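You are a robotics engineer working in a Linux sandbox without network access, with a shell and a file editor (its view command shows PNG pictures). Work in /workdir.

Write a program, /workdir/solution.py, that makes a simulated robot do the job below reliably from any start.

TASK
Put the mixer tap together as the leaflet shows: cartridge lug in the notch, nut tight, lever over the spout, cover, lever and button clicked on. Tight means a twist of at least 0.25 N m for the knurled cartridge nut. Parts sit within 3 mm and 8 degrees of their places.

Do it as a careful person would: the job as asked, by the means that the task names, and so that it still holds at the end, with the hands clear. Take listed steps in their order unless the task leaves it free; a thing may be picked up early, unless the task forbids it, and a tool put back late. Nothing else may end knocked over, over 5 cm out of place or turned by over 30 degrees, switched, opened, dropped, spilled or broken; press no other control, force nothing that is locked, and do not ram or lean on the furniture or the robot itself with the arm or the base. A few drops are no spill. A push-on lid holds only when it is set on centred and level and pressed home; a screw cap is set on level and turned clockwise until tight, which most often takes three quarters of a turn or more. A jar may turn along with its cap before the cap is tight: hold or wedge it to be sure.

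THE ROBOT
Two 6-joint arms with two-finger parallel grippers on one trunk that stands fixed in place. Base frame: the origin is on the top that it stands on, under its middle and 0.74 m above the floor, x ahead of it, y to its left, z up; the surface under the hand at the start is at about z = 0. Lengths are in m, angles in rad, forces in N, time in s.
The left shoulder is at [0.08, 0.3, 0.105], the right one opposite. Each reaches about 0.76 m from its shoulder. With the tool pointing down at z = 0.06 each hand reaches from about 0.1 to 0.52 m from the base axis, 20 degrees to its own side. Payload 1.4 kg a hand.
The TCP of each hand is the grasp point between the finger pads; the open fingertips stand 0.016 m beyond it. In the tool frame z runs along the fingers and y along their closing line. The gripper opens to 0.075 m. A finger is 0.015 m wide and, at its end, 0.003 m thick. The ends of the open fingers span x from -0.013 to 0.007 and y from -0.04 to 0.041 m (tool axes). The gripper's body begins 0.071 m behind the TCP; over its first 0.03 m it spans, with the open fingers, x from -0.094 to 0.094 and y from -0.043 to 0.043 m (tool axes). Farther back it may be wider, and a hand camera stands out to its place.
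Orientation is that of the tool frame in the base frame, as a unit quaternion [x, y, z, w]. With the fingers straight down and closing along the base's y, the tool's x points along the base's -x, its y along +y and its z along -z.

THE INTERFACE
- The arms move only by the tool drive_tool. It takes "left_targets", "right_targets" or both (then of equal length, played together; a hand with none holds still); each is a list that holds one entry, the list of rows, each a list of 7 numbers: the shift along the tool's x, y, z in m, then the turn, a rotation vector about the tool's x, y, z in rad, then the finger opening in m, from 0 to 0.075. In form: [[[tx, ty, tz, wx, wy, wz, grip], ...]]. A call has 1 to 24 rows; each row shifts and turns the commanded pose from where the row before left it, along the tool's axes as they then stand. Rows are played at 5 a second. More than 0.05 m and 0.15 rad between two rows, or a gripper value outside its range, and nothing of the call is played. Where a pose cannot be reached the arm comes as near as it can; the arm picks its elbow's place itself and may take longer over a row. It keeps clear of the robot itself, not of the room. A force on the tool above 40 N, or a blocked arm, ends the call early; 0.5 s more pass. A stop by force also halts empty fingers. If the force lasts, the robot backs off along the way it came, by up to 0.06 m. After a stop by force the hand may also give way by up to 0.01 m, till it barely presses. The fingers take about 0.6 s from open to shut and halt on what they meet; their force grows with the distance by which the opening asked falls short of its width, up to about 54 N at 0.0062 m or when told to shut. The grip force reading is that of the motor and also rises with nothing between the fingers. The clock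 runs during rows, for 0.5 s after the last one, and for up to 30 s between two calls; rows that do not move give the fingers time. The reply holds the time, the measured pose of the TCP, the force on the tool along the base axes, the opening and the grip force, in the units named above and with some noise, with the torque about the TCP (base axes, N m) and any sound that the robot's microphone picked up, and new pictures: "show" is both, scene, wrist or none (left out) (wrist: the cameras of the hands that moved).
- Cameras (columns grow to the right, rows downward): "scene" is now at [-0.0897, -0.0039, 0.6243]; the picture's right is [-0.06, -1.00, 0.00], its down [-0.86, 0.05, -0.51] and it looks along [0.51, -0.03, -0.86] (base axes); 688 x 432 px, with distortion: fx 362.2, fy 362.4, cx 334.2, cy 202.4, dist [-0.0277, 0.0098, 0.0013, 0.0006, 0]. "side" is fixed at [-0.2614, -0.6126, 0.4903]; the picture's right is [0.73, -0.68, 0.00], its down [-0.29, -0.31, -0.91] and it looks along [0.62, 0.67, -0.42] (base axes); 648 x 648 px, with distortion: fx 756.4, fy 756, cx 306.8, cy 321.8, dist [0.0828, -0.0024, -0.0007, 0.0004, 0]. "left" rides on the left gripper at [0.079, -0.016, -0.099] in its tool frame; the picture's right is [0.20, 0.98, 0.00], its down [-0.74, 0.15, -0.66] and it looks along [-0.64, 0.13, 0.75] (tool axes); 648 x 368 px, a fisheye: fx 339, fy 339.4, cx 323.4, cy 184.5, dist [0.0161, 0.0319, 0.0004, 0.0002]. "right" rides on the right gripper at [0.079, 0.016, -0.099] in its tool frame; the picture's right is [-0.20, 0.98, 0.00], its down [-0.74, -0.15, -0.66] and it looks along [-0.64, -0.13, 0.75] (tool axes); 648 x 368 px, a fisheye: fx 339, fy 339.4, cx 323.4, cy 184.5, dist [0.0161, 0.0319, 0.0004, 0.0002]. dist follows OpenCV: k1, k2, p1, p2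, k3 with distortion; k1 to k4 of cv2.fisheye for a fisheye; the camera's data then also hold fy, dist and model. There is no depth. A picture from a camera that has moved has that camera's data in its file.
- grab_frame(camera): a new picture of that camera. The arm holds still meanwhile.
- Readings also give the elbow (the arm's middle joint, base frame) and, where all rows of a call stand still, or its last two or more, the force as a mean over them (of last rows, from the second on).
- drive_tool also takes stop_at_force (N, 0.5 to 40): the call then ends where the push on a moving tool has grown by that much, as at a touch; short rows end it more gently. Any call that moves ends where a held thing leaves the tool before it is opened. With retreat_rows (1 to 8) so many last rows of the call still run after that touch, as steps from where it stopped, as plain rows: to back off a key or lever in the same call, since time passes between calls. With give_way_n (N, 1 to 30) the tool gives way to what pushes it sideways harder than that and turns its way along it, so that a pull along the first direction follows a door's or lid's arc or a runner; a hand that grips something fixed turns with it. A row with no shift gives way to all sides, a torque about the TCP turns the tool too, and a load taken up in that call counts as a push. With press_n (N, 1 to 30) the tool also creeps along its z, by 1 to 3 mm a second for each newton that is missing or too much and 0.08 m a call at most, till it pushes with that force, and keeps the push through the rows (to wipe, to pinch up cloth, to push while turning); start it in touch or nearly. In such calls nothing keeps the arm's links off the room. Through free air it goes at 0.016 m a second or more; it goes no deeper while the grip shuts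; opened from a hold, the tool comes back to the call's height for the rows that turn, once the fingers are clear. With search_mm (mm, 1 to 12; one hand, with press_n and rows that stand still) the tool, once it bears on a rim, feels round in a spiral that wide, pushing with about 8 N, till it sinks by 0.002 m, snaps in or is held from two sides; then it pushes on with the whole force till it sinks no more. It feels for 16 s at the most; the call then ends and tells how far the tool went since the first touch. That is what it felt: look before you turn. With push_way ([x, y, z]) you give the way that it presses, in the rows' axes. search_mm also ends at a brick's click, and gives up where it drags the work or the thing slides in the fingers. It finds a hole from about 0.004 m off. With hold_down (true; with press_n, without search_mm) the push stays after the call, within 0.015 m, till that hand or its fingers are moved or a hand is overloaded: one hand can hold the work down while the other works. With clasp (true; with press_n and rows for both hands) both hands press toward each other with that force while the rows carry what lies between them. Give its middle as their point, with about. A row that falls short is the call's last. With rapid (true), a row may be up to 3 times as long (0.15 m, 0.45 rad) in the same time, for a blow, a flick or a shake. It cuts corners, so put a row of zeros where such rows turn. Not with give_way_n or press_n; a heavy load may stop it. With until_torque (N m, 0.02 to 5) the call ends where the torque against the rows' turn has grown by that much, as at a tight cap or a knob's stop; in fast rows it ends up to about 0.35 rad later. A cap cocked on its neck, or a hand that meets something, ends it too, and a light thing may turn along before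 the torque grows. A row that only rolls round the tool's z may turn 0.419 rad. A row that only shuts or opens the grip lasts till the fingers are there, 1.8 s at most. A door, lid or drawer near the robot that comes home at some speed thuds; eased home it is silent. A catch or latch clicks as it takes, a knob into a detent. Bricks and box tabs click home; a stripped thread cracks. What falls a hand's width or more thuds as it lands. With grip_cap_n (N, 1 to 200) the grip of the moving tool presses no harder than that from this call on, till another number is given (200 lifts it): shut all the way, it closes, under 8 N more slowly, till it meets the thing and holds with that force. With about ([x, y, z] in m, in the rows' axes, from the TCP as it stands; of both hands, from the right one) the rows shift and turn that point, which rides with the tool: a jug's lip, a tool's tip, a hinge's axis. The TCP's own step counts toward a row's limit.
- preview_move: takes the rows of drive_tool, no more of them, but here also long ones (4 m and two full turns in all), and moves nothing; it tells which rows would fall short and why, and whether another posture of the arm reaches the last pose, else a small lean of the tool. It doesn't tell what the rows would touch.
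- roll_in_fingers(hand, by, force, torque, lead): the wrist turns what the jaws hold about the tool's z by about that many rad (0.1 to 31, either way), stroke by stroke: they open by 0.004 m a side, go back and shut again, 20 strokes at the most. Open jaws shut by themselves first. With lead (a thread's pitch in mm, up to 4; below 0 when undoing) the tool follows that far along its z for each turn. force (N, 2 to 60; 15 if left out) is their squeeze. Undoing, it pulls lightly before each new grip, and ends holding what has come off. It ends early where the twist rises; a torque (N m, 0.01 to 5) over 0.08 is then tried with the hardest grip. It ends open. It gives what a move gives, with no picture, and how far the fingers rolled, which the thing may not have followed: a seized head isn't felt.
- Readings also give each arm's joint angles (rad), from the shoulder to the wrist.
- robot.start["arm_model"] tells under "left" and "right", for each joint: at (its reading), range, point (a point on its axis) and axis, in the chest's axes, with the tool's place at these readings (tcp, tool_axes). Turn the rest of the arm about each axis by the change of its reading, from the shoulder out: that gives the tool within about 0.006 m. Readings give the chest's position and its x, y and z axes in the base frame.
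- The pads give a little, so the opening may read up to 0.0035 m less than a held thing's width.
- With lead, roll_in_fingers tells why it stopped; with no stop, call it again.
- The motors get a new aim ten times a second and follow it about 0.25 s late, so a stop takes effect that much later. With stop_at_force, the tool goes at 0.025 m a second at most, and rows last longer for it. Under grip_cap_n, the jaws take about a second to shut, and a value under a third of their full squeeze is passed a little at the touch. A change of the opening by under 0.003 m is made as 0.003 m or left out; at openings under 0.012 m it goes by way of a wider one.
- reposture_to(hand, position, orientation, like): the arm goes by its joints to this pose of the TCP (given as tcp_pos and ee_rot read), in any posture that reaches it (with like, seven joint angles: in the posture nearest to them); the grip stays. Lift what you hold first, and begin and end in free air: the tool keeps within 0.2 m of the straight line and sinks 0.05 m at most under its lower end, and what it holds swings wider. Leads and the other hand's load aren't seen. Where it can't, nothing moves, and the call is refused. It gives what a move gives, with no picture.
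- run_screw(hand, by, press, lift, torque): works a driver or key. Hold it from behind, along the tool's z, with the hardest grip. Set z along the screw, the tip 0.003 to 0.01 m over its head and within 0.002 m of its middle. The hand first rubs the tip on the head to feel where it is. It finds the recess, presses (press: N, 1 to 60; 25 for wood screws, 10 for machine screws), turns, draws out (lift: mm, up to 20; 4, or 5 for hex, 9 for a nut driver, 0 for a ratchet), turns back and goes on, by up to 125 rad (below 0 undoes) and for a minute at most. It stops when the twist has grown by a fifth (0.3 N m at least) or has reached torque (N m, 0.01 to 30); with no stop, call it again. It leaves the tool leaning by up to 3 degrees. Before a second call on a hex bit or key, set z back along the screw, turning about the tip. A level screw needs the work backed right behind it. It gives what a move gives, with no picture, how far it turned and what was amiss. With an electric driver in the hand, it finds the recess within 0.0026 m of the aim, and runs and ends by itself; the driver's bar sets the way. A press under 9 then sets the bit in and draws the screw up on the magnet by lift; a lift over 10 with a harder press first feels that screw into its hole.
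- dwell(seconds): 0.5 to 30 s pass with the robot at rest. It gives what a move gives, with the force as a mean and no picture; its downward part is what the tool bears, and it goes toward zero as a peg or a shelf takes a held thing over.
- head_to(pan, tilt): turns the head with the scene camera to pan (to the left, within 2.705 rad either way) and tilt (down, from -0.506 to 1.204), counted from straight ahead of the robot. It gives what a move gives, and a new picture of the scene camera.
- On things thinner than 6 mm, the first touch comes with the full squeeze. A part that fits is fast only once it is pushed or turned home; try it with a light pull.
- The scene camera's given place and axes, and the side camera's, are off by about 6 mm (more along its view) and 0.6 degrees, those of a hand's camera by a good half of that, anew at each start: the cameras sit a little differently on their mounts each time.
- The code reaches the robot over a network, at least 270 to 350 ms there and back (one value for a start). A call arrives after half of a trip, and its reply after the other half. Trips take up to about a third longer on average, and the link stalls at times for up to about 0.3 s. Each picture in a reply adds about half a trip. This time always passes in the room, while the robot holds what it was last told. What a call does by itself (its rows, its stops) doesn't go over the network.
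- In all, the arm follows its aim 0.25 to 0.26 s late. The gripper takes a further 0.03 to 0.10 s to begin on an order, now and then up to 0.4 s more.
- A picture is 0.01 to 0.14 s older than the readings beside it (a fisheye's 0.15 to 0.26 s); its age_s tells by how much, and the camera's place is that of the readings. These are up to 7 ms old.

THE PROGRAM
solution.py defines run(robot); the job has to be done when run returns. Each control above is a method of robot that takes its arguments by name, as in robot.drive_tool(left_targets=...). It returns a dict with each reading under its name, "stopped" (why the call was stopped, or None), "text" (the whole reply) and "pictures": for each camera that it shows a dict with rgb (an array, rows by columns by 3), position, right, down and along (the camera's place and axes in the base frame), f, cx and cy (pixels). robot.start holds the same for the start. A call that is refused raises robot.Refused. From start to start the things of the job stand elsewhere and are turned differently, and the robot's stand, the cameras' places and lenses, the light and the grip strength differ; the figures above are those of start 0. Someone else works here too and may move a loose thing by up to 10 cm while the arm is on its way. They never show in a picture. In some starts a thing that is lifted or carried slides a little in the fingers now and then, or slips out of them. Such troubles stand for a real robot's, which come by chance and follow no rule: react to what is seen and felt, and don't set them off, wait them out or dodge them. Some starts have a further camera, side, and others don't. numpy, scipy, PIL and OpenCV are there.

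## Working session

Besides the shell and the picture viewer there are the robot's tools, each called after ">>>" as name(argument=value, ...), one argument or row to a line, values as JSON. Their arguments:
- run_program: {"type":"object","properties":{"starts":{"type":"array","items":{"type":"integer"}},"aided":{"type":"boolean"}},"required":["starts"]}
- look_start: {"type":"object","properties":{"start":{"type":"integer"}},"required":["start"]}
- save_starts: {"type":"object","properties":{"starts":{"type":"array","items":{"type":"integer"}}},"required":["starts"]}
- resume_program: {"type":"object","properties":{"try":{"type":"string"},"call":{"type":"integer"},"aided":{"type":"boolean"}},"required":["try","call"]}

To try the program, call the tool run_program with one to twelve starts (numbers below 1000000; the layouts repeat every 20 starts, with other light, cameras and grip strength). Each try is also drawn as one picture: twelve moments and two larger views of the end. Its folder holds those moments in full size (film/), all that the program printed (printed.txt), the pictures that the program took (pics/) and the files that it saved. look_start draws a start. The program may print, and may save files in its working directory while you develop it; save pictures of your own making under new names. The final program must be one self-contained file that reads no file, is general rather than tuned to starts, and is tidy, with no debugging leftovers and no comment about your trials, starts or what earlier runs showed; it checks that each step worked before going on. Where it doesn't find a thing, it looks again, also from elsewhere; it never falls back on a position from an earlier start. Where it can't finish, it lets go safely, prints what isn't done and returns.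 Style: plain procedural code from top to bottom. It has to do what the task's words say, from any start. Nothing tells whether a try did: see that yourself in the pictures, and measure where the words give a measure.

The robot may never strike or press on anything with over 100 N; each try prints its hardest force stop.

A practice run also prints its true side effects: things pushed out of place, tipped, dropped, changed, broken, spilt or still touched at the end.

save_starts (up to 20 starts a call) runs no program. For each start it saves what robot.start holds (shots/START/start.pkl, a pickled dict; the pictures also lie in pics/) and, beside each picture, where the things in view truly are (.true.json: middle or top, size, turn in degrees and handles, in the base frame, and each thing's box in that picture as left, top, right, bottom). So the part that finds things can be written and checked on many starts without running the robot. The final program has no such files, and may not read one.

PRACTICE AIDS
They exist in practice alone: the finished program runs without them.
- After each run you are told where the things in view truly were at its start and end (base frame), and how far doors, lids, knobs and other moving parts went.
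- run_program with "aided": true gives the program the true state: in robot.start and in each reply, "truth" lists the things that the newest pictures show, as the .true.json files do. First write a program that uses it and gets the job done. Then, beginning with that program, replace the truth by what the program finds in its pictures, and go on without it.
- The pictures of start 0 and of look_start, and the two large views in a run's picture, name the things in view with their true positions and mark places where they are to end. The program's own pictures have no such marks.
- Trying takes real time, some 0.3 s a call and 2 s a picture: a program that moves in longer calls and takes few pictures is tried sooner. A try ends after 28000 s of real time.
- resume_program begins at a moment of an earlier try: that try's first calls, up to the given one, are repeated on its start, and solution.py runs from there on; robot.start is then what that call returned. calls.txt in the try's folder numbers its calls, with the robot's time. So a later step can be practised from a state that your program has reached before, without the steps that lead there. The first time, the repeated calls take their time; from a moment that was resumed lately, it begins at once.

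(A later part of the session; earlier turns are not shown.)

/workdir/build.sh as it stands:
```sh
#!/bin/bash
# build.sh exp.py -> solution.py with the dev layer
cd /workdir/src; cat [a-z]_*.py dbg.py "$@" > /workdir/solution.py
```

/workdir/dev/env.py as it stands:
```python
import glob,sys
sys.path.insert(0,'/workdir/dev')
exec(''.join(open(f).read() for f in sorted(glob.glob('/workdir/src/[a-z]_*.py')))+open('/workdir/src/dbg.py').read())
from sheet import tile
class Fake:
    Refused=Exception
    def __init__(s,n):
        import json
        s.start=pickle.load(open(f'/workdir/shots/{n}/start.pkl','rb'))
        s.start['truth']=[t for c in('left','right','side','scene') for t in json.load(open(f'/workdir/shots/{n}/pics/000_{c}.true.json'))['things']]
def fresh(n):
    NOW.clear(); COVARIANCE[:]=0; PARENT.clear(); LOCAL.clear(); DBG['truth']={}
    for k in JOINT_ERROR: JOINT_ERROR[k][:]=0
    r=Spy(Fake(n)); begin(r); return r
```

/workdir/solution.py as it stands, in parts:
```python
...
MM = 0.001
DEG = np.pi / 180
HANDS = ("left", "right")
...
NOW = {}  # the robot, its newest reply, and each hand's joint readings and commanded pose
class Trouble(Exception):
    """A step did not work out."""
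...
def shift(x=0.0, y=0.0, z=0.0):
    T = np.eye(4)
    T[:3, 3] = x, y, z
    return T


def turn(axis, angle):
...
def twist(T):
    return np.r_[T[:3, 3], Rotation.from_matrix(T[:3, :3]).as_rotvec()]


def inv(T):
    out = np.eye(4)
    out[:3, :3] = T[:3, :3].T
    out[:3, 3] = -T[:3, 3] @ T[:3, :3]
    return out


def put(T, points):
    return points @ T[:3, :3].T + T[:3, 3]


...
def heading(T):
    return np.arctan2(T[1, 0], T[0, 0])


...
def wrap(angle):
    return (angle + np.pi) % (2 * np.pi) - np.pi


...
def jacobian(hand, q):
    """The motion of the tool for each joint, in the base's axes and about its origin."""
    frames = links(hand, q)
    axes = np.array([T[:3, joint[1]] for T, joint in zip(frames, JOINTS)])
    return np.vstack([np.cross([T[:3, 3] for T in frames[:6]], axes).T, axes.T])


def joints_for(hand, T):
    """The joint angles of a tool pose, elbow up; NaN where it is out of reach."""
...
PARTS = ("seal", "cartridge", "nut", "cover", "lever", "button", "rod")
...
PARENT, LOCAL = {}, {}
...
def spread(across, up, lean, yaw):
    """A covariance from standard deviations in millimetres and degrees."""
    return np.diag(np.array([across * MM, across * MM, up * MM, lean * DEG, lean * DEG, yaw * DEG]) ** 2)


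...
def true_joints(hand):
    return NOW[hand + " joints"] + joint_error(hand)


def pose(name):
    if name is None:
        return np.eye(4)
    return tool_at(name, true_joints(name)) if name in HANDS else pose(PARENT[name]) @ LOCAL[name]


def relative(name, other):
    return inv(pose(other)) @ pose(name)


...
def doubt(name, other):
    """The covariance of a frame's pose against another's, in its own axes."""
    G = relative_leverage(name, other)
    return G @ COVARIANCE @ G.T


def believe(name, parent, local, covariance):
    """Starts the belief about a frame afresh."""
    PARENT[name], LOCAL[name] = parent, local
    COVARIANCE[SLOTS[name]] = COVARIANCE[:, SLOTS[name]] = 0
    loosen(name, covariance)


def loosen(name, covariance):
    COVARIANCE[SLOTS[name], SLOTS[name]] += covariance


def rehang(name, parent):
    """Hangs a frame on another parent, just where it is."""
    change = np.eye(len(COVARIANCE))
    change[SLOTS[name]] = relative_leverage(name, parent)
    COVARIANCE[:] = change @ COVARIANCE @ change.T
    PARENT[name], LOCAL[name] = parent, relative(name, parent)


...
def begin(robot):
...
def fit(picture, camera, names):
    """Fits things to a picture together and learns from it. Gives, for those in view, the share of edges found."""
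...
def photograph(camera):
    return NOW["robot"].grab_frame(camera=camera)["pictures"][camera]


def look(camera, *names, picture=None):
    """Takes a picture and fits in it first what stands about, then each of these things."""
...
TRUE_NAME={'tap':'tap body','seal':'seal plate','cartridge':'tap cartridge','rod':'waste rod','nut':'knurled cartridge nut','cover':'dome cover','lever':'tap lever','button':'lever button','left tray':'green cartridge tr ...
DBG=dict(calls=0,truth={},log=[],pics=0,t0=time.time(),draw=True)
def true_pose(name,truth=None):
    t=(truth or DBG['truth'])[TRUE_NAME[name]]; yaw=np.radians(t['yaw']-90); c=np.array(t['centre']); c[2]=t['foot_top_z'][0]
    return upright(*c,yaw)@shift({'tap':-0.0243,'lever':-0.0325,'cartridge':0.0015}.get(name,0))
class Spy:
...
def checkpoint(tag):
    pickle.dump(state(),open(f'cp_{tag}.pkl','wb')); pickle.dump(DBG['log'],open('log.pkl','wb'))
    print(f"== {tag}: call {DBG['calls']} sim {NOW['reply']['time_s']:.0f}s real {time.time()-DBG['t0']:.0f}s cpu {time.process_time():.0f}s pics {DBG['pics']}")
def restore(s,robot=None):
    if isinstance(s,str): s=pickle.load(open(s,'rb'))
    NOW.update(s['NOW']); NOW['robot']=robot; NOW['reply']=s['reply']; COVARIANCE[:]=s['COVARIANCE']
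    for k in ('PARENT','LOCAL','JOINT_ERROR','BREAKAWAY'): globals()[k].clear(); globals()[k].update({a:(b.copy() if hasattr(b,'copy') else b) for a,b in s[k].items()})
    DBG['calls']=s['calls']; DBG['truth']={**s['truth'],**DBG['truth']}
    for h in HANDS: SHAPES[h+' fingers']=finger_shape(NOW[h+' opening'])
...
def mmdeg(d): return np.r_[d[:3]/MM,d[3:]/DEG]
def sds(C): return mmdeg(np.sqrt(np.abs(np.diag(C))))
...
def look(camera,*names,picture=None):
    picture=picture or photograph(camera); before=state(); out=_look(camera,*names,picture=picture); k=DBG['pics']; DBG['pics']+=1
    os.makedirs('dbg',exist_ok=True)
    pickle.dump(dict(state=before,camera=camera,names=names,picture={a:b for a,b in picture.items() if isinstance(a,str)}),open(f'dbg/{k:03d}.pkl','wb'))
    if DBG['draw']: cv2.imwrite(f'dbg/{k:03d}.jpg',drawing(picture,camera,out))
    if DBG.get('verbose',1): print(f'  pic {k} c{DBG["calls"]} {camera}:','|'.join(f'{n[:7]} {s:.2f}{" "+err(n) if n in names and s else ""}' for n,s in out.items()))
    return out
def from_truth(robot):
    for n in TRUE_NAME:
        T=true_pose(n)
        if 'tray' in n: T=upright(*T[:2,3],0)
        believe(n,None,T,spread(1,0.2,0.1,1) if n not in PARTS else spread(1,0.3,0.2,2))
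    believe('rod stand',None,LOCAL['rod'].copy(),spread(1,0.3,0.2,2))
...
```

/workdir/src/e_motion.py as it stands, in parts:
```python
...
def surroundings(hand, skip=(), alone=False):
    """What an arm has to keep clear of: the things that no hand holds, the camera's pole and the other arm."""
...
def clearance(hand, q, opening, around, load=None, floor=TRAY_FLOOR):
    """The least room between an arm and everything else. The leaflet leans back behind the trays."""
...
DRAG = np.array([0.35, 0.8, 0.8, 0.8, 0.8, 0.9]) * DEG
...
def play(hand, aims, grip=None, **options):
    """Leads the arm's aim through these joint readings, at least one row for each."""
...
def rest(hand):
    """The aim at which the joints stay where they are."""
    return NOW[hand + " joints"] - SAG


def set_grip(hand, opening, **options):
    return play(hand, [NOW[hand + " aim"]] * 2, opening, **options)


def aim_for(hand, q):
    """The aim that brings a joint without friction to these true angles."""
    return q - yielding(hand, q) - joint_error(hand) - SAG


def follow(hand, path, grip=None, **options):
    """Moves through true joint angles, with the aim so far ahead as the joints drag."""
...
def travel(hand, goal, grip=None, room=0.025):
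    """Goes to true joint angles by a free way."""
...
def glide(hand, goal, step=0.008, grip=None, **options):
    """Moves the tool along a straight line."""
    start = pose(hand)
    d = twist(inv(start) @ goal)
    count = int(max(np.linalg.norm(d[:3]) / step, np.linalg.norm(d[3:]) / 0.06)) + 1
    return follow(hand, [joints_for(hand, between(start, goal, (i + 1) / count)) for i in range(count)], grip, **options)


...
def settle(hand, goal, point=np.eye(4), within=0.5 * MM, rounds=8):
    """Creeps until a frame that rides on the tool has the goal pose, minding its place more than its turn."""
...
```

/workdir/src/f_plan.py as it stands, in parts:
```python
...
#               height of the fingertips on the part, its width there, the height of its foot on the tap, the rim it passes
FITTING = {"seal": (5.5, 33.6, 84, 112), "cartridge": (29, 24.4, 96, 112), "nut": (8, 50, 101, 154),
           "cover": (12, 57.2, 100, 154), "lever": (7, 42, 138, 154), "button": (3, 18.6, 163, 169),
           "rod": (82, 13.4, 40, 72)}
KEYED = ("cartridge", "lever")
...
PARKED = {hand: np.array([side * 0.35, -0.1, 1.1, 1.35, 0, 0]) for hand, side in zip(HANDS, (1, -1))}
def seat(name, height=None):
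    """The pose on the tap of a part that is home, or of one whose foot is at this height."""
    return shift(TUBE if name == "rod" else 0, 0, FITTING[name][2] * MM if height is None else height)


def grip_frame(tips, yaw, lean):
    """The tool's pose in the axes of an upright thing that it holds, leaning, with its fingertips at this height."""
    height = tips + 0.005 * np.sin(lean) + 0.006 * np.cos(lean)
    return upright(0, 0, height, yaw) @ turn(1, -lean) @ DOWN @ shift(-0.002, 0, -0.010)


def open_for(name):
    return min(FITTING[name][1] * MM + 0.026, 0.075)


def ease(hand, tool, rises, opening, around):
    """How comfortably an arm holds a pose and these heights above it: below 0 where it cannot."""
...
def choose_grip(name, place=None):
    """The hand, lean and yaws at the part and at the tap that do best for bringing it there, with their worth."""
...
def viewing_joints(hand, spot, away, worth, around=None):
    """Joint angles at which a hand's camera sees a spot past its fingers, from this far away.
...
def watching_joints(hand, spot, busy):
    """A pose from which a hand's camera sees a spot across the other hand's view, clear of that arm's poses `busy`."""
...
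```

View /workdir/start0/pics/000_side.png

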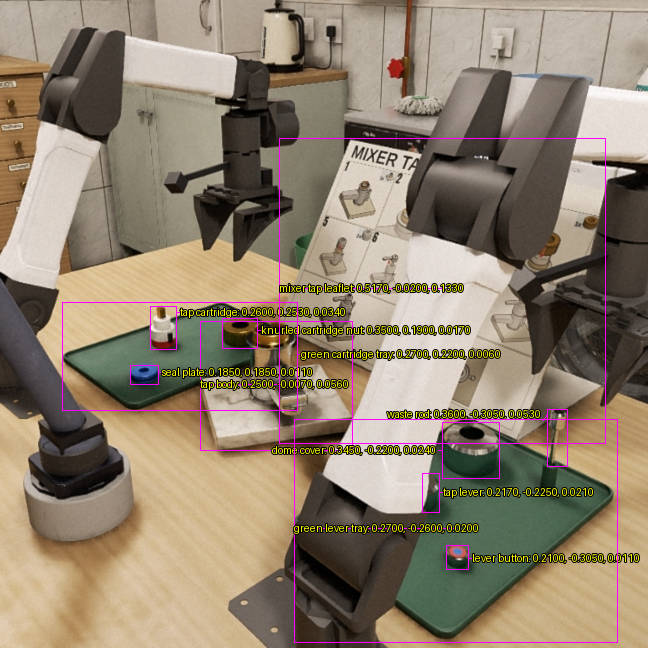

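```bash
cd /workdir/src; python3 - <<'EOF'
s=open('f_plan.py').read()
s=s.replace('"nut": (8, 50, 101, 154)','"nut": (8, 50, 103.5, 154)')
open('f_plan.py','w').write(s)
s=open('e_motion.py').read()
s+='''STIFFNESS = np.array([70, 80, 80, 15, 15, 15])  # N m for each radian by which a joint lags its aim


def bear(hand, tools, spot, force, hold=2):
    """Leads the tool through these poses while it pushes down at a spot with this force."""
    path = np.array([joints_for(hand, tool) for tool in tools])
    way = np.clip(np.diff(path, axis=0, prepend=path[:1]) / (0.15 * DEG), -1, 1)
    load = np.r_[0, 0, -force, -force * spot[1], force * spot[0], 0]
    aims = [aim_for(hand, q) + jacobian(hand, q).T @ load / STIFFNESS for q in path]
    return play(hand, [*(aims + way * DRAG)] + aims[-1:] * hold)


'''
open('e_motion.py','w').write(s)
EOF
cat > g_steps.py <<'EOF'
# ---------------------------------------------------------------- handling a part

def other_hand(hand):
    return HANDS[hand == "left"]


def calibrate(hand):
    """Learns the errors of an arm from a few unlike views of its tray and of the tap."""
    seen = [true_joints(hand)]
    for name in (hand + " tray", "tap", hand + " tray"):
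        q = viewing_joints(hand, pose(name)[:3, 3], 0.27,
                           lambda way, q: way[2] + min(1.5, *(np.linalg.norm(q - before) for before in seen)))
        if q is not None:
            seen.append(q)
            travel(hand, q, 0.075, 0.035)
            look(hand, hand + " fingers")


def take(name, hand, lean, yaw):
    """Grips a part where it stands and lifts it."""
    def tool(rise):
        return shift(*pose(name)[:3, 3]) @ shift(z=rise) @ grip_frame(FITTING[name][0] * MM, yaw, lean)

    if clearance(hand, joints_for(hand, tool(0.045)), 0.075, surroundings(hand, skip=(name,)), floor=-1) < 0.03:
        travel(other_hand(hand), PARKED[other_hand(hand)])
    travel(hand, joints_for(hand, tool(0.045)), open_for(name))
    look(hand, name)
    glide(hand, tool(0))
    look(hand, name)
    settle(hand, tool(0), within=1.0 * MM, rounds=4)
    set_grip(hand, 0, grip_cap_n=SQUEEZE[name])
    rehang(name, hand)
    middle = put(LOCAL[name], np.array([0, 0, FITTING[name][0] * MM + 0.005]))
    LOCAL[name] = shift(y=-middle[1]) @ LOCAL[name]
    loosen(name, spread(0.7, 0.4, 1.2, 1.5))
    glide(hand, shift(z=0.045) @ pose(hand), 0.012)
    look(hand, name)


def goal_for(name, height, yaw=None):
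    """The pose of a part over its place with its foot at this height. A round one keeps its yaw unless told."""
    T = pose("tap") @ seat(name, height)
    return T if name in KEYED else T @ turn(2, wrap((heading(pose(name)) if yaw is None else yaw) - heading(T)))


def tool_for(name, height, yaw=None):
    return goal_for(name, height, yaw) @ inv(LOCAL[name])


def line_up(name, hand, height, within=0.5 * MM):
    """Brings the held part exactly over its place, as both hands' cameras see it."""
    glide(hand, tool_for(name, height), 0.005)
    settle(hand, goal_for(name, height), LOCAL[name], 1.0 * MM, 3)
    look(hand, name)
    look(other_hand(hand), name)
    settle(hand, goal_for(name, height), LOCAL[name], within, 6)


def carry(name, hand, lean, yaw):
    """Carries the held part over the tap, with the other hand's camera looking on from the side."""
    other, rim = other_hand(hand), FITTING[name][3] * MM
    spin = yaw - heading(relative(hand, name) @ inv(grip_frame(0, 0, lean)))
    busy = [joints_for(hand, tool_for(name, height, spin)) for height in (rim + 0.02, FITTING[name][2] * MM + 0.01)]
    q = watching_joints(other, goal_for(name, rim)[:3, 3], busy)
    travel(other, PARKED[other] if q is None else q, 0.075)
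    travel(hand, busy[0])
    look(hand, name)
    look(other, name)
    line_up(name, hand, rim + 0.003)


def lower(name, hand, top, bottom, step=0.0025):
    for height in np.linspace(top, bottom, int(round((top - bottom) / step)) + 1)[1:]:
        settle(hand, goal_for(name, height), LOCAL[name], 0.7 * MM, 2)


def let_go(name, hand):
    """Opens the fingers and draws them up clear of the tap."""
    play(hand, [rest(hand)] * 2, min(FITTING[name][1] * MM + 0.014, 0.075))
    rehang(name, "tap")
    glide(hand, shift(z=0.045) @ pose(hand), 0.012)


def height_on_tap(name):
    return relative(name, "tap")[2, 3]


def push_home(name, hand, force, twists=(0,)):
    """Pushes the held part down, turning it to and fro by these angles in degrees."""
    goal = goal_for(name, height_on_tap(name))
    return bear(hand, [goal @ turn(2, angle * DEG) @ inv(LOCAL[name]) for angle in twists], goal[:3, 3], force)


def twist_on_tap(hand):
    """The torque about the tap's axis that holds the hand back from turning clockwise."""
    reply = NOW["reply"]
    return reply[hand + "_ft_torque"][2] + np.cross(pose(hand)[:3, 3] - pose("tap")[:3, 3], reply[hand + "_wrist_force"])[2]


def screw_nut(hand, lean):
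    """Runs the nut down in strokes of the whole arm with a grip that slips, then tightens it with a firm one."""
    def tool(yaw):
        return shift(*(pose("tap") @ seat("nut", height))[:3, 3]) @ grip_frame(FITTING["nut"][0] * MM, yaw, lean)

    def tool_yaw():
        return heading(pose(hand) @ inv(grip_frame(0, 0, lean)))

    def regrip(yaw, force):
        play(hand, [rest(hand)], 0.064)
        follow(hand, [joints_for(hand, tool(y)) for y in np.linspace(tool_yaw(), yaw, int(abs(yaw - tool_yaw()) / 0.13) + 3)[1:]])
        settle(hand, tool(yaw), within=1.5 * MM, rounds=2)
        set_grip(hand, 0, grip_cap_n=force)

    height, around = NUT_START, surroundings(hand, skip=("nut", "cartridge"))
    first = last = tool_yaw()
    while first < 2.6 and ease(hand, tool(first + 0.08), (-0.004,), 0.065, around) > 0.1:
        first += 0.08
    while last > -2.6 and ease(hand, tool(last - 0.08), (-0.004,), 0.065, around) > 0.1:
        last -= 0.08
    middle, turned, axis = (first + last) / 2, 0.0, pose("tap")[:3, 3]
    rehang("nut", "tap")
    while turned < 10 * np.pi:
        regrip(first, 16)
        felt = 0
        for a, b in ((first, middle), (middle, last)):
            bear(hand, [tool(yaw) for yaw in np.linspace(a, b, int((a - b) / 0.13) + 2)], axis, 1.5, hold=0)
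            felt = max(felt, twist_on_tap(hand))
            print(f"   turned {(turned + first - b) / 2 / np.pi:.2f} lag {(tool_yaw() - b) / DEG:.1f} torque {twist_on_tap(hand):.2f} z {(inv(tool(b)) @ pose(hand))[:3, 3] / MM}")
        turned += first - last
        height = max(NUT_START - NUT_PITCH * turned / (2 * np.pi), FITTING["nut"][2] * MM)
        if felt > 0.3 or turned > 6.2 * np.pi:
            regrip(middle, 200)
            grasp, about = pose(hand), shift(*axis)
            for angle in np.arange(3, 15, 1.0) * DEG:
                play(hand, [aim_for(hand, joints_for(hand, about @ turn(2, -angle) @ inv(about) @ grasp))] * 2)
                print(f"   firm {angle / DEG:.0f} turned {heading(pose(hand) @ inv(grasp)) / DEG:.1f} torque {twist_on_tap(hand):.2f}")
                if twist_on_tap(hand) > 0.6:
                    return
    raise Trouble("the nut does not get tight")


SQUEEZE = {"seal": 25, "cartridge": 30, "nut": 25, "cover": 200, "lever": 200, "button": 200, "rod": 25}
NUT_START, NUT_PITCH = 108 * MM, 1.5 * MM


EOF
cat > xlib.py <<'EOF'
def show(tag,name,ref='tap'):
    d=mmdeg(twist(inv(seat(name))@relative(name,ref))); r=NOW['reply']; h=PARENT[name] if PARENT[name] in HANDS else 'left'
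    print(f'   {tag} c{DBG["calls"]} rel {d.round(1)} sd {sds(doubt(name,ref))[:4].round(2)} F {r[h+"_wrist_force"]} w {r[h+"_gripper_width"]}')
def tru(name):
    t=DBG['truth'][TRUE_NAME[name]]; print('   TRUE',name,((inv(true_pose('tap')@seat(name,0))@true_pose(name))[:3,3]/MM).round(1),'yaw',t['yaw']-DBG['truth']['tap body']['yaw'],'tilt',t['tilt'],t['foot_top_z'],TRUE_NAME[name] in DBG['fresh'],'tap',DBG['truth']['tap body']['centre'],DBG['truth']['tap body']['yaw'])
def start(robot):
    robot=Spy(robot); begin(robot); from_truth(robot); P=robot.start['pictures']
    look('scene',picture=P['scene'])
    for h in HANDS: fit(P[h],h+' camera',[h+' fingers']); look(h,picture=P[h])
    return robot
def resume(robot,path):
    robot=Spy(robot); restore(path,robot); return robot
def cheat():
    photograph('scene')
    for n in ('tap',*PARTS):
        if PARENT[n] is None and np.linalg.norm((true_pose(n)-pose(n))[:2,3])>0.006: print('MOVED',n); believe(n,None,true_pose(n),spread(1,0.3,0.2,2))
def first_three():
    for h in HANDS: travel(other_hand(h),PARKED[other_hand(h)]); calibrate(h)
    checkpoint('cal')
    for name in PARTS[:3]:
        cheat(); hand,lean,yaw,there=choose_grip(name)[1]; print(name,hand,lean/DEG,yaw/DEG,there/DEG)
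        take(name,hand,lean,yaw); carry(name,hand,lean,there); show('over',name); tru(name)
        if name=='seal': lower(name,hand,0.115,0.1085); show('in',name)
        if name=='cartridge':
            lower(name,hand,0.115,0.1025); show('in',name); push_home(name,hand,8,(0,3,5,2,-2,-3,0)); show('8',name); push_home(name,hand,20,(0,2,4,1,-2,1)); show('20',name)
        if name=='nut':
            line_up(name,hand,0.124,0.8*MM); show('low',name); tru(name); glide(hand,tool_for(name,0.108),0.003); push_home(name,hand,3); show('on',name); screw_nut(hand,lean)
        let_go(name,hand); believe(name,'tap',seat(name),spread(0.7,2,0.7,3)); look(hand,name); look(other_hand(hand),name); show('end',name); tru(name); checkpoint(name)
EOF
cat > x9.py <<'EOF'
def push_test(name,hand,forces):
    z=height_on_tap(name)
    for f in forces:
        goal=goal_for(name,z); bear(hand,[goal@inv(LOCAL[name])]*2,goal[:3,3],f); show(f'push {f}',name); photograph('scene'); tru(name)
def run(robot):
    start(robot); first_three(); cheat()
    name='cover'; hand,lean,yaw,there=choose_grip(name)[1]; other=other_hand(hand); print(hand,lean/DEG,yaw/DEG,there/DEG)
    take(name,hand,lean,yaw); checkpoint('cover_held')
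    carry(name,hand,lean,there); tru(name); line_up(name,hand,0.131); show('low',name); tru(name); checkpoint('cover_over')
    for z in (0.122,0.114,0.108,0.104,0.100):
        glide(hand,tool_for(name,z),0.003); show(f'z {z}',name)
    look(other,name); tru(name); checkpoint('cover_on')
    push_test(name,hand,(8,14,20,26,32)); checkpoint('cover_pushed')
    let_go(name,hand); look(hand,name); show('end',name); tru(name); checkpoint('cover')
EOF
cd ..; ./build.sh xlib.py x9.py; python3 -c "import ast;ast.parse(open('solution.py').read())"
```

```text
(no output)
```

>>> run_program(
  starts=[2,0,9,16],
  aided=true,
)

```text
start 2: the program crashed; ended at 236 s after 137 calls; force stops 0; side effects: none; picture: runs/017_start2/film.png
truly, at the start (base frame, m): tap body middle [0.286, -0.004, 0.056], turned -74.0 degrees; seal plate middle [0.235, 0.185, 0.011], turned -90.0 degrees; tap cartridge middle [0.31, 0.253, 0.034], turned -180.0 degrees; waste rod middle [0.41, -0.305, 0.053], turned -90.0 degrees; knurled cartridge nut middle [0.4, 0.19, 0.017], turned -90.0 degrees; dome cover middle [0.395, -0.22, 0.024], turned -90.0 degrees; tap lever middle [0.267, -0.225, 0.021], turned -90.0 degrees; lever button middle [0.26, -0.305, 0.011], turned -90.0 degrees; green lever tray middle [0.32, -0.26, 0.02], turned -90.0 degrees; green cartridge tray middle [0.32, 0.22, 0.006], turned -90.0 degrees; mixer tap leaflet middle [0.572, -0.006, 0.133], turned -90.0 degrees; blue bulb tray middle [0.52, -0.524, -0.184], turned -90.0 degrees
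truly, at the end (base frame, m): tap body middle [0.286, -0.004, 0.056], turned -74.0 degrees; seal plate middle [0.31, 0.002, 0.09], turned -17.0 degrees; tap cartridge middle [0.31, 0.003, 0.125], turned -74.0 degrees; waste rod middle [0.41, -0.305, 0.053], turned -90.0 degrees; knurled cartridge nut middle [0.306, 0.002, 0.127], turned -39.0 degrees; dome cover middle [0.395, -0.22, 0.024], turned -90.0 degrees; tap lever middle [0.267, -0.225, 0.021], turned -90.0 degrees; lever button middle [0.26, -0.305, 0.011], turned -90.0 degrees; green cartridge tray middle [0.32, 0.22, 0.006], turned -90.0 degrees; mixer tap leaflet middle [0.572, -0.006, 0.133], turned -90.0 degrees; green lever tray middle [0.32, -0.26, 0.02], turned -90.0 degrees
 right: tap 0.78|left tr 0.83|right t 0.82|cartrid 0.72|cover 0.77|nut 0.81 err [0.1 0.3 1.1] yaw -0 tilt 0.7/1
   over c120 rel [ 4.7  1.3 54.4 -0.1 -1.2 45.8] sd [0.61 0.56 0.56 0.28] F [-0.8, -0.1, -0.3] w 0.0503
   TRUE nut [  6.2   2.1 157. ] yaw 46.0 tilt 1 [0.157, 0.183] True tap [0.286, -0.004, 0.056] -74.0
  pic 34 c125 left: tap 0.74|right t 0.85|cartrid 0.46|cover 0.73|lever 0.71|button 0.69|rod 0.80|nut 0.80 err [0.2 0.3 1.1] yaw -1 tilt 0.4/1
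  pic 35 c126 right: tap 0.78|left tr 0.84|right t 0.80|cover 0.77|nut 0.78 err [0.2 0.2 1. ] yaw -1 tilt 0.4/1
   low c132 rel [ 3.5  0.4 19.6 -0.1 -0.9 37.9] sd [0.6  0.45 0.62 0.25] F [0.7, -1.4, -0.3] w 0.0503
   TRUE nut [  4.9   1.4 122. ] yaw 38.0 tilt 1 [0.122, 0.148] True tap [0.286, -0.004, 0.056] -74.0
   on c134 rel [ 5.2 -1.2 14.4  0.6 -0.7 34. ] sd [0.65 0.59 0.76 0.27] F [-3.0, 0.7, -0.5] w 0.0503
   ! 136 drive_tool left hand out of reach, approached as far as the arm can: row 9 (row 9: the arm would meet the other arm; short by 0.001 m and 0.122 rad)
Traceback (most recent call last):
  File "solution.py", line 1168, in run
    start(robot); first_three(); cheat()
                  ~~~~~~~~~~~^^
  File "solution.py", line 1161, in first_three
    line_up(name,hand,0.124,0.8*MM); show('low',name); tru(name); glide(hand,tool_for(name,0.108),0.003); push_home(name,hand,3); show('on',name); screw_nut(hand,lean)
                                                                                                                                                   ~~~~~~~~~^^^^^^^^^^^
  File "solution.py", line 1054, in screw_nut
    regrip(first, 16)
    ~~~~~~^^^^^^^^^^^
  File "solution.py", line 1041, in regrip
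    follow(hand, [joints_for(hand, tool(y)) for y in np.linspace(tool_yaw(), yaw, int(abs(yaw - tool_yaw()) / 0.13) + 3)[1:]])
    ~~~~~~^^^^^^^^^^^^^^^^^^^^^^^^^^^^^^^^^^^^^^^^^^^^^^^^^^^^^^^^^^^^^^^^^^^^^^^^^^^^^^^^^^^^^^^^^^^^^^^^^^^^^^^^^^^^^^^^^^^^
  File "solution.py", line 774, in follow
    return play(hand, [*(aims + way * DRAG), aims[-1] + way[-1] * DRAG, aims[-1]], grip, **options)
  File "solution.py", line 739, in play
    raise Trouble(f"the {hand} arm was stopped ({reply['stopped'] or 'out of reach'})")
<run_path>.Trouble: the left arm was stopped (out of reach)

start 0: the program crashed; ended at 360 s after 173 calls; force stops 0; side effects: none; picture: runs/017_start0/film.png
truly, at the start (base frame, m): tap body middle [0.25, -0.007, 0.056], turned -28.0 degrees; seal plate middle [0.185, 0.185, 0.011], turned -90.0 degrees; tap cartridge middle [0.26, 0.253, 0.034], turned -180.0 degrees; waste rod middle [0.36, -0.305, 0.053], turned -90.0 degrees; knurled cartridge nut middle [0.35, 0.19, 0.017], turned -90.0 degrees; dome cover middle [0.345, -0.22, 0.024], turned -90.0 degrees; tap lever middle [0.217, -0.225, 0.021], turned -90.0 degrees; lever button middle [0.21, -0.305, 0.011], turned -90.0 degrees; green lever tray middle [0.27, -0.26, 0.02], turned -90.0 degrees; green cartridge tray middle [0.27, 0.22, 0.006], turned -90.0 degrees; mixer tap leaflet middle [0.517, -0.02, 0.133], turned -90.0 degrees
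truly, at the end (base frame, m): tap body middle [0.25, -0.007, 0.056], turned -28.0 degrees; seal plate middle [0.262, 0.014, 0.09], turned 6.0 degrees; tap cartridge middle [0.262, 0.016, 0.125], turned -28.0 degrees; waste rod middle [0.36, -0.305, 0.053], turned -90.0 degrees; knurled cartridge nut middle [0.261, 0.014, 0.116], turned -48.0 degrees; dome cover middle [0.345, -0.22, 0.024], turned -90.0 degrees; tap lever middle [0.217, -0.225, 0.021], turned -90.0 degrees; lever button middle [0.21, -0.305, 0.011], turned -90.0 degrees; mixer tap leaflet middle [0.517, -0.02, 0.133], turned -90.0 degrees; green cartridge tray middle [0.27, 0.22, 0.006], turned -90.0 degrees; green lever tray middle [0.27, -0.26, 0.02], turned -90.0 degrees
 sd [0.27 0.31 0.31 0.23] F [0.4, -0.9, -0.4] w 0.0501
   TRUE nut [ -0.3  -0.6 124. ] yaw -22.0 tilt 0 [0.124, 0.149] True tap [0.25, -0.007, 0.056] -28.0
   on c118 rel [ -0.3   0.3   7.8   0.4  -0.1 -22.7] sd [0.41 0.51 0.6  0.26] F [-1.1, 0.5, 0.7] w 0.0498
   turned 0.25 lag 0.7 torque 0.11 z [0.14 0.19 0.1 ]
   turned 0.50 lag 1.6 torque 0.09 z [ 0.23 -1.01  0.85]
   turned 0.74 lag 1.6 torque 0.06 z [ 0.52  0.41 -0.53]
   turned 0.99 lag 1.9 torque 0.08 z [ 0.67 -0.91 -0.12]
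   turned 1.24 lag 0.2 torque 0.10 z [1.41 0.51 0.27]
   turned 1.49 lag 1.7 torque 0.08 z [ 1.64 -1.69  1.23]
   turned 1.74 lag 1.4 torque 0.10 z [ 0.27  0.5  -0.52]
   turned 1.99 lag 2.0 torque 0.08 z [ 0.69 -1.33  0.72]
   turned 2.23 lag 1.3 torque 0.07 z [0.18 0.47 0.61]
   turned 2.48 lag 1.5 torque 0.07 z [ 0.95 -1.4   1.58]
   turned 2.73 lag 1.3 torque 0.12 z [-1.08  0.4   4.52]
   turned 2.98 lag 1.4 torque 0.15 z [-0.7  -1.56  5.01]
   turned 3.23 lag 0.8 torque 0.07 z [-19.98   0.7    5.46]
   ! 172 drive_tool stopped in row 1 (left hand): the held thing left the tool; the commanded pose is now the measured one
Traceback (most recent call last):
  File "solution.py", line 1168, in run
    start(robot); first_three(); cheat()
                  ~~~~~~~~~~~^^
  File "solution.py", line 1161, in first_three
    line_up(name,hand,0.124,0.8*MM); show('low',name); tru(name); glide(hand,tool_for(name,0.108),0.003); push_home(name,hand,3); show('on',name); screw_nut(hand,lean)
                                                                                                                                                   ~~~~~~~~~^^^^^^^^^^^
  File "solution.py", line 1057, in screw_nut
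    bear(hand, [tool(yaw) for yaw in np.linspace(a, b, int((a - b) / 0.13) + 2)], axis, 1.5, hold=0)
    ~~~~^^^^^^^^^^^^^^^^^^^^^^^^^^^^^^^^^^^^^^^^^^^^^^^^^^^^^^^^^^^^^^^^^^^^^^^^^^^^^^^^^^^^^^^^^^^^
  File "solution.py", line 835, in bear
    return play(hand, [*(aims + way * DRAG)] + aims[-1:] * hold)
  File "solution.py", line 739, in play
    raise Trouble(f"the {hand} arm was stopped ({reply['stopped'] or 'out of reach'})")
<run_path>.Trouble: the left arm was stopped (stopped in row 1 (left hand): the held thing left the tool; the commanded pose is now the measured one)

start 9: the program crashed; ended at 77 s after 30 calls; force stops 0; side effects: mx seal is still touched; picture: runs/017_start9/film.png
truly, at the start (base frame, m): tap body middle [0.236, -0.025, 0.056], turned -157.0 degrees; seal plate middle [0.185, 0.185, 0.011], turned -90.0 degrees; tap cartridge middle [0.26, 0.253, 0.034], turned -180.0 degrees; waste rod middle [0.36, -0.305, 0.053], turned -90.0 degrees; knurled cartridge nut middle [0.35, 0.19, 0.017], turned -90.0 degrees; dome cover middle [0.345, -0.22, 0.024], turned -90.0 degrees; tap lever middle [0.217, -0.225, 0.021], turned -90.0 degrees; lever button middle [0.21, -0.305, 0.011], turned -90.0 degrees; green lever tray middle [0.27, -0.26, 0.02], turned -90.0 degrees; green cartridge tray middle [0.27, 0.22, 0.006], turned -90.0 degrees; mixer tap leaflet middle [0.517, -0.02, 0.133], turned -90.0 degrees
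truly, at the end (base frame, m): tap body middle [0.236, -0.025, 0.056], turned -157.0 degrees; seal plate middle [0.187, 0.186, 0.068], turned -90.0 degrees; tap cartridge middle [0.26, 0.253, 0.034], turned -180.0 degrees; waste rod middle [0.36, -0.305, 0.053], turned -90.0 degrees; knurled cartridge nut middle [0.35, 0.19, 0.017], turned -90.0 degrees; dome cover middle [0.345, -0.22, 0.024], turned -90.0 degrees; tap lever middle [0.217, -0.225, 0.021], turned -90.0 degrees; lever button middle [0.21, -0.305, 0.011], turned -90.0 degrees; green cartridge tray middle [0.27, 0.22, 0.006], turned -90.0 degrees; mixer tap leaflet middle [0.517, -0.02, 0.133], turned -90.0 degrees
  pic 0 c0 scene: tap 0.79|left tr 0.85|right t 0.84|seal 0.77|cartrid 0.75|nut 0.82|cover 0.80|lever 0.79|button 0.79|rod 0.73
  pic 1 c0 left: left tr 0.83|nut 0.78
  pic 2 c0 right: right t 0.83|cover 0.72|rod 0.75
  pic 3 c4 left: left tr 0.82|seal 0.82|cartrid 0.71|nut 0.82|left fi 0.76 
  pic 4 c7 left: tap 0.74|left tr 0.84|right t 0.74|seal 0.83|cover 0.77|lever 0.68|rod 0.78|left fi 0.80 
  pic 5 c9 left: left tr 0.84|seal 0.79|cartrid 0.74|nut 0.77|left fi 0.67 
  pic 6 c12 right: right t 0.83|cover 0.77|lever 0.75|button 0.73|rod 0.79|right f 0.72 
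  pic 7 c16 right: tap 0.75|left tr 0.83|right t 0.81|cartrid 0.78|nut 0.82|lever 0.52|button 0.76|right f 0.70 
  pic 8 c18 right: tap 0.53|left tr 0.83|right t 0.80|nut 0.81|cover 0.80|lever 0.71|button 0.72|rod 0.74|right f 0.79 
== cal: call 18 sim 55s real 53s cpu 4s pics 9
seal right 14.999999999999998 80.0 50.0
  pic 9 c21 right: left tr 0.83|cartrid 0.76|nut 0.81|seal 0.70 err [ 0.1 -0.1 -0.3] yaw -0 tilt 0.0/0
  pic 10 c23 right: left tr 0.77|cartrid 0.75|nut 0.82|seal 0.62 err [ 0.1 -0.1 -0.4] yaw -0 tilt 0.1/0
  pic 11 c30 right: left tr 0.83|cartrid 0.71|nut 0.80|seal 0.75 err [-0.2  0.3 -1. ] yaw -0 tilt 0.3/1
Traceback (most recent call last):
  File "solution.py", line 1168, in run
    start(robot); first_three(); cheat()
                  ~~~~~~~~~~~^^
  File "solution.py", line 1156, in first_three
    take(name,hand,lean,yaw); carry(name,hand,lean,there); show('over',name); tru(name)
                              ~~~~~^^^^^^^^^^^^^^^^^^^^^^
  File "solution.py", line 996, in carry
    travel(other, PARKED[other] if q is None else q, 0.075)
    ~~~~~~^^^^^^^^^^^^^^^^^^^^^^^^^^^^^^^^^^^^^^^^^^^^^^^^^
  File "solution.py", line 780, in travel
    for b in route(hand, goal, room):
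             ~~~~~^^^^^^^^^^^^^^^^^^
  File "solution.py", line 712, in route
    raise Trouble(f"the {hand} arm finds no free way")
<run_path>.Trouble: the left arm finds no free way

start 16: the program crashed; ended at 80 s after 28 calls; force stops 0; side effects: mx seal is still touched; picture: runs/017_start16/film.png
truly, at the start (base frame, m): tap body middle [0.26, -0.147, 0.056], turned -80.0 degrees; seal plate middle [0.185, 0.085, 0.011], turned -90.0 degrees; tap cartridge middle [0.26, 0.153, 0.034], turned -180.0 degrees; waste rod middle [0.36, -0.405, 0.053], turned -90.0 degrees; knurled cartridge nut middle [0.35, 0.09, 0.017], turned -90.0 degrees; dome cover middle [0.345, -0.32, 0.024], turned -90.0 degrees; tap lever middle [0.217, -0.325, 0.021], turned -90.0 degrees; lever button middle [0.21, -0.405, 0.011], turned -90.0 degrees; green lever tray middle [0.27, -0.36, 0.02], turned -90.0 degrees; mixer tap leaflet middle [0.517, -0.12, 0.133], turned -90.0 degrees; green cartridge tray middle [0.27, 0.12, 0.006], turned -90.0 degrees
truly, at the end (base frame, m): tap body middle [0.26, -0.147, 0.056], turned -80.0 degrees; seal plate middle [0.185, 0.085, 0.052], turned -90.0 degrees; tap cartridge middle [0.26, 0.153, 0.034], turned 180.0 degrees; waste rod middle [0.36, -0.405, 0.053], turned -90.0 degrees; knurled cartridge nut middle [0.35, 0.09, 0.017], turned -90.0 degrees; dome cover middle [0.345, -0.32, 0.024], turned -90.0 degrees; tap lever middle [0.217, -0.325, 0.021], turned -90.0 degrees; lever button middle [0.21, -0.405, 0.011], turned -90.0 degrees; green cartridge tray middle [0.27, 0.12, 0.006], turned -90.0 degrees; mixer tap leaflet middle [0.517, -0.12, 0.133], turned -90.0 degrees
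t 0.84|seal 0.81|cartrid 0.70|nut 0.83|cover 0.82|lever 0.77|rod 0.76
  pic 1 c0 left: left tr 0.81
  pic 2 c0 right: right t 0.83|cover 0.77|rod 0.78
  pic 3 c4 left: tap 0.74|left tr 0.84|right t 0.79|seal 0.82|cartrid 0.65|nut 0.82|cover 0.79|rod 0.75|left fi 0.71 
  pic 4 c7 left: tap 0.75|left tr 0.80|right t 0.83|seal 0.82|cartrid 0.78|cover 0.79|lever 0.79|rod 0.81|left fi 0.84 
  pic 5 c9 left: left tr 0.79|seal 0.79|cartrid 0.75|nut 0.80|left fi 0.39 
  pic 6 c12 right: tap 0.68|right t 0.83|cover 0.56|lever 0.79|button 0.77|rod 0.78|right f 0.74 
  pic 7 c15 right: tap 0.74|left tr 0.83|right t 0.80|nut 0.77|right f 0.67 
  pic 8 c17 right: tap 0.62|right t 0.83|cover 0.79|lever 0.62|button 0.78|rod 0.75|right f 0.70 
== cal: call 17 sim 56s real 53s cpu 4s pics 9
seal right 14.999999999999998 0.0 70.0
  pic 9 c20 right: tap 0.65|left tr 0.79|cartrid 0.77|nut 0.83|cover 0.80|rod 0.82|seal 0.75 err [ 0.3 -0.  -0.3] yaw -0 tilt 0.0/0
  pic 10 c22 right: tap 0.56|left tr 0.83|cartrid 0.77|nut 0.82|cover 0.55|seal 0.65 err [ 0.2 -0.  -0.4] yaw -0 tilt 0.0/0
  pic 11 c26 right: tap 0.65|left tr 0.81|cartrid 0.74|nut 0.84|cover 0.77|rod 0.82|seal 0.75 err [ 0.3  0.1 -0.2] yaw -0 tilt 0.6/1
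   ! 27 drive_tool left hand out of reach, approached as far as the arm can: row 11 (row 11: the arm would meet the other arm; short by 0.027 m and 0.052 rad)
Traceback (most recent call last):
  File "solution.py", line 1168, in run
    start(robot); first_three(); cheat()
                  ~~~~~~~~~~~^^
  File "solution.py", line 1156, in first_three
    take(name,hand,lean,yaw); carry(name,hand,lean,there); show('over',name); tru(name)
                              ~~~~~^^^^^^^^^^^^^^^^^^^^^^
  File "solution.py", line 996, in carry
    travel(other, PARKED[other] if q is None else q, 0.075)
    ~~~~~~^^^^^^^^^^^^^^^^^^^^^^^^^^^^^^^^^^^^^^^^^^^^^^^^^
  File "solution.py", line 789, in travel
    return follow(hand, path, grip)
  File "solution.py", line 774, in follow
    return play(hand, [*(aims + way * DRAG), aims[-1] + way[-1] * DRAG, aims[-1]], grip, **options)
  File "solution.py", line 739, in play
    raise Trouble(f"the {hand} arm was stopped ({reply['stopped'] or 'out of reach'})")
<run_path>.Trouble: the left arm was stopped (out of reach)
```

```bash
cd /workdir/runs; grep -v "^  pic" 017_start0/printed.txt | head -40 | cut -c1-200; grep -v "^  pic" 017_start2/printed.txt | head -24| cut -c1-200; cat > ../dev/t.py <<'EOF'
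exec(open("/workdir/dev/env.py").read())
EOF
ls 017_start0 017_start0/film; tail -20 017_start0/calls.txt
```

```text
== cal: call 17 sim 53s real 50s cpu 4s pics 9
seal left 14.999999999999998 -130.0 -29.999999999999996
   over c39 rel [ 0.1  0.3 31.   0.1  0.  37.3] sd [0.34 0.42 0.28 0.5 ] F [0.5, -0.1, 0.3] w 0.0339
   TRUE seal [  0.6  -0.1 115. ] yaw 37.0 tilt 1 [0.115, 0.128] True tap [0.25, -0.007, 0.056] -28.0
   in c45 rel [ 0.4  0.3 25.1 -0.1 -0.1 37.3] sd [0.64 0.61 0.53 0.5 ] F [0.5, -0.8, -0.1] w 0.0339
   end c49 rel [-0.2  0.3 -0.5 -0.1 -0.1  0. ] sd [0.31 0.59 0.86 0.65] F [-1.1, 1.3, -0.8] w 0.0479
   TRUE seal [ 0.1  0.7 84. ] yaw 33.0 tilt 0 [0.084, 0.096] True tap [0.25, -0.007, 0.056] -28.0
== seal: call 49 sim 107s real 117s cpu 7s pics 18
cartridge left 20.0 90.0 240.87469940614687
   over c73 rel [ 0.1 -0.1 18.8 -0.1 -0.   0. ] sd [0.58 0.59 0.44 0.21] F [1.1, -1.0, -0.2] w 0.023
   TRUE cartridge [ -0.1  -0.2 114. ] yaw 0.0 tilt 1 [0.114, 0.173] True tap [0.25, -0.007, 0.056] -28.0
   in c81 rel [ 0.1 -0.2  5.6 -0.2  0.  -0. ] sd [0.67 0.73 0.68 0.23] F [-0.5, -1.0, -0.2] w 0.023
   8 c82 rel [-0.2 -0.6  1.9 -0.7  0.3 -0.8] sd [0.67 0.73 0.72 0.24] F [1.3, -1.0, 5.9] w 0.023
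   20 c83 rel [-0.3 -1.2 -1.8 -0.5  0.1  0.3] sd [0.68 0.74 0.76 0.24] F [0.3, -0.4, 18.4] w 0.023
   end c87 rel [-0.4  0.   0.3 -0.6 -0.1  0.7] sd [0.38 0.27 0.26 0.3 ] F [-0.3, 0.0, -1.1] w 0.0379
   TRUE cartridge [-0.6  0.7 96. ] yaw 0.0 tilt 1 [0.096, 0.155] True tap [0.25, -0.007, 0.056] -28.0
== cartridge: call 87 sim 171s real 203s cpu 9s pics 27
nut left 25.0 -110.0 -70.0
   over c109 rel [ -0.1  -0.2  52.9  -0.1   0.  -22.7] sd [0.33 0.36 0.46 0.26] F [-0.1, -0.4, -0.6] w 0.0501
   TRUE nut [ -0.3  -0.6 156. ] yaw -22.0 tilt 0 [0.156, 0.181] True tap [0.25, -0.007, 0.056] -28.0
   low c116 rel [ -0.3  -0.2  20.   -0.1   0.  -22.7] sd [0.27 0.31 0.31 0.23] F [0.4, -0.9, -0.4] w 0.0501
   TRUE nut [ -0.3  -0.6 124. ] yaw -22.0 tilt 0 [0.124, 0.149] True tap [0.25, -0.007, 0.056] -28.0
   on c118 rel [ -0.3   0.3   7.8   0.4  -0.1 -22.7] sd [0.41 0.51 0.6  0.26] F [-1.1, 0.5, 0.7] w 0.0498
   turned 0.25 lag 0.7 torque 0.11 z [0.14 0.19 0.1 ]
   turned 0.50 lag 1.6 torque 0.09 z [ 0.23 -1.01  0.85]
   turned 0.74 lag 1.6 torque 0.06 z [ 0.52  0.41 -0.53]
   turned 0.99 lag 1.9 torque 0.08 z [ 0.67 -0.91 -0.12]
   turned 1.24 lag 0.2 torque 0.10 z [1.41 0.51 0.27]
   turned 1.49 lag 1.7 torque 0.08 z [ 1.64 -1.69  1.23]
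   turned 1.74 lag 1.4 torque 0.10 z [ 0.27  0.5  -0.52]
   turned 1.99 lag 2.0 torque 0.08 z [ 0.69 -1.33  0.72]
   turned 2.23 lag 1.3 torque 0.07 z [0.18 0.47 0.61]
   turned 2.48 lag 1.5 torque 0.07 z [ 0.95 -1.4   1.58]
   turned 2.73 lag 1.3 torque 0.12 z [-1.08  0.4   4.52]
   turned 2.98 lag 1.4 torque 0.15 z [-0.7  -1.56  5.01]
   turned 3.23 lag 0.8 torque 0.07 z [-19.98   0.7    5.46]
   ! 172 drive_tool stopped in row 1 (left hand): the held thing left the tool; the commanded pose is now the measured one
Traceback (most recent call last):
== cal: call 17 sim 51s real 49s cpu 4s pics 9
seal left 14.999999999999998 -130.0 -50.0
   over c44 rel [-0.2 -0.  30.8 -0.1  0.  63.9] sd [0.56 0.53 0.45 0.51] F [0.1, -0.9, 0.4] w 0.0337
   TRUE seal [  0.5   0.6 114. ] yaw 63.0 tilt 1 [0.114, 0.127] True tap [0.286, -0.004, 0.056] -74.0
   in c49 rel [-0.1 -0.2 24.1 -0.2  0.1 63.7] sd [0.67 0.67 0.64 0.52] F [0.3, -1.2, 0.2] w 0.0337
   end c53 rel [-0.6 -0.  -0.2 -0.1 -0.3 -0. ] sd [0.43 0.54 0.9  0.66] F [-0.6, 0.3, 0.3] w 0.0477
   TRUE seal [-0.4  0.8 84. ] yaw 57.0 tilt 0 [0.084, 0.096] True tap [0.286, -0.004, 0.056] -74.0
== seal: call 53 sim 107s real 119s cpu 6s pics 18
cartridge left 20.0 -110.0 -3.0041273310058214
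   over c77 rel [ 0.4 -0.9 18.9 -0.2 -0.  -0. ] sd [0.59 0.61 0.51 0.22] F [0.4, 0.5, -0.3] w 0.0229
   TRUE cartridge [  1.8  -0.4 114. ] yaw 1.0 tilt 1 [0.114, 0.173] True tap [0.286, -0.004, 0.056] -74.0
   in c86 rel [-0.3 -0.1  6.3 -0.1 -0.   0.1] sd [0.66 0.74 0.73 0.24] F [0.0, -0.6, 1.2] w 0.0229
   8 c87 rel [-0.3 -0.4  3.1 -0.4 -0.1 -1.1] sd [0.67 0.74 0.75 0.24] F [0.5, 0.8, 5.2] w 0.0229
   20 c88 rel [ 0.5 -0.9 -2.8 -0.3 -0.2 -1.1] sd [0.69 0.75 0.81 0.25] F [-0.7, 1.3, 14.3] w 0.0229
   end c92 rel [ 0.1 -0.8  0.3 -0.1  0.2  0.3] sd [0.34 0.3  0.29 0.34] F [-1.3, 2.0, -2.2] w 0.0381
   TRUE cartridge [ 0.8 -0.1 96. ] yaw 0.0 tilt 0 [0.096, 0.154] True tap [0.286, -0.004, 0.056] -74.0
== cartridge: call 92 sim 166s real 202s cpu 8s pics 27
nut left 25.0 -100.0 -29.999999999999996
   over c120 rel [ 4.7  1.3 54.4 -0.1 -1.2 45.8] sd [0.61 0.56 0.56 0.28] F [-0.8, -0.1, -0.3] w 0.0503
   TRUE nut [  6.2   2.1 157. ] yaw 46.0 tilt 1 [0.157, 0.183] True tap [0.286, -0.004, 0.056] -74.0
   low c132 rel [ 3.5  0.4 19.6 -0.1 -0.9 37.9] sd [0.6  0.45 0.62 0.25] F [0.7, -1.4, -0.3] w 0.0503
   TRUE nut [  4.9   1.4 122. ] yaw 38.0 tilt 1 [0.122, 0.148] True tap [0.286, -0.004, 0.056] -74.0
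   on c134 rel [ 5.2 -1.2 14.4  0.6 -0.7 34. ] sd [0.65 0.59 0.76 0.27] F [-3.0, 0.7, -0.5] w 0.0503
   ! 136 drive_tool left hand out of reach, approached as far as the arm can: row 9 (row 9: the arm would meet the other arm; short by 0.001 m and 0.122 rad)
017_start0:
calls.txt
cp_cal.pkl
cp_cartridge.pkl
cp_seal.pkl
dbg
film
film.png
log.pkl
pics
printed.txt
solution.py

017_start0/film:
00_0s.png
01_29s.png
02_53s.png
03_72s.png
04_90s.png
05_109s.png
06_134s.png
07_167s.png
08_193s.png
09_245s.png
10_292s.png
11_360s.png
154 312.0 s drive_tool
155 315.6 s drive_tool
156 319.4 s drive_tool
157 320.9 s drive_tool
158 326.6 s drive_tool
159 328.1 s drive_tool
160 329.3 s drive_tool
161 330.6 s drive_tool
162 332.9 s drive_tool
163 336.5 s drive_tool
164 340.2 s drive_tool
165 341.3 s drive_tool
166 347.1 s drive_tool
167 348.5 s drive_tool
168 349.8 s drive_tool
169 351.1 s drive_tool
170 353.3 s drive_tool
171 357.1 s drive_tool
172 358.8 s drive_tool
173 359.8 s reposture_to
```

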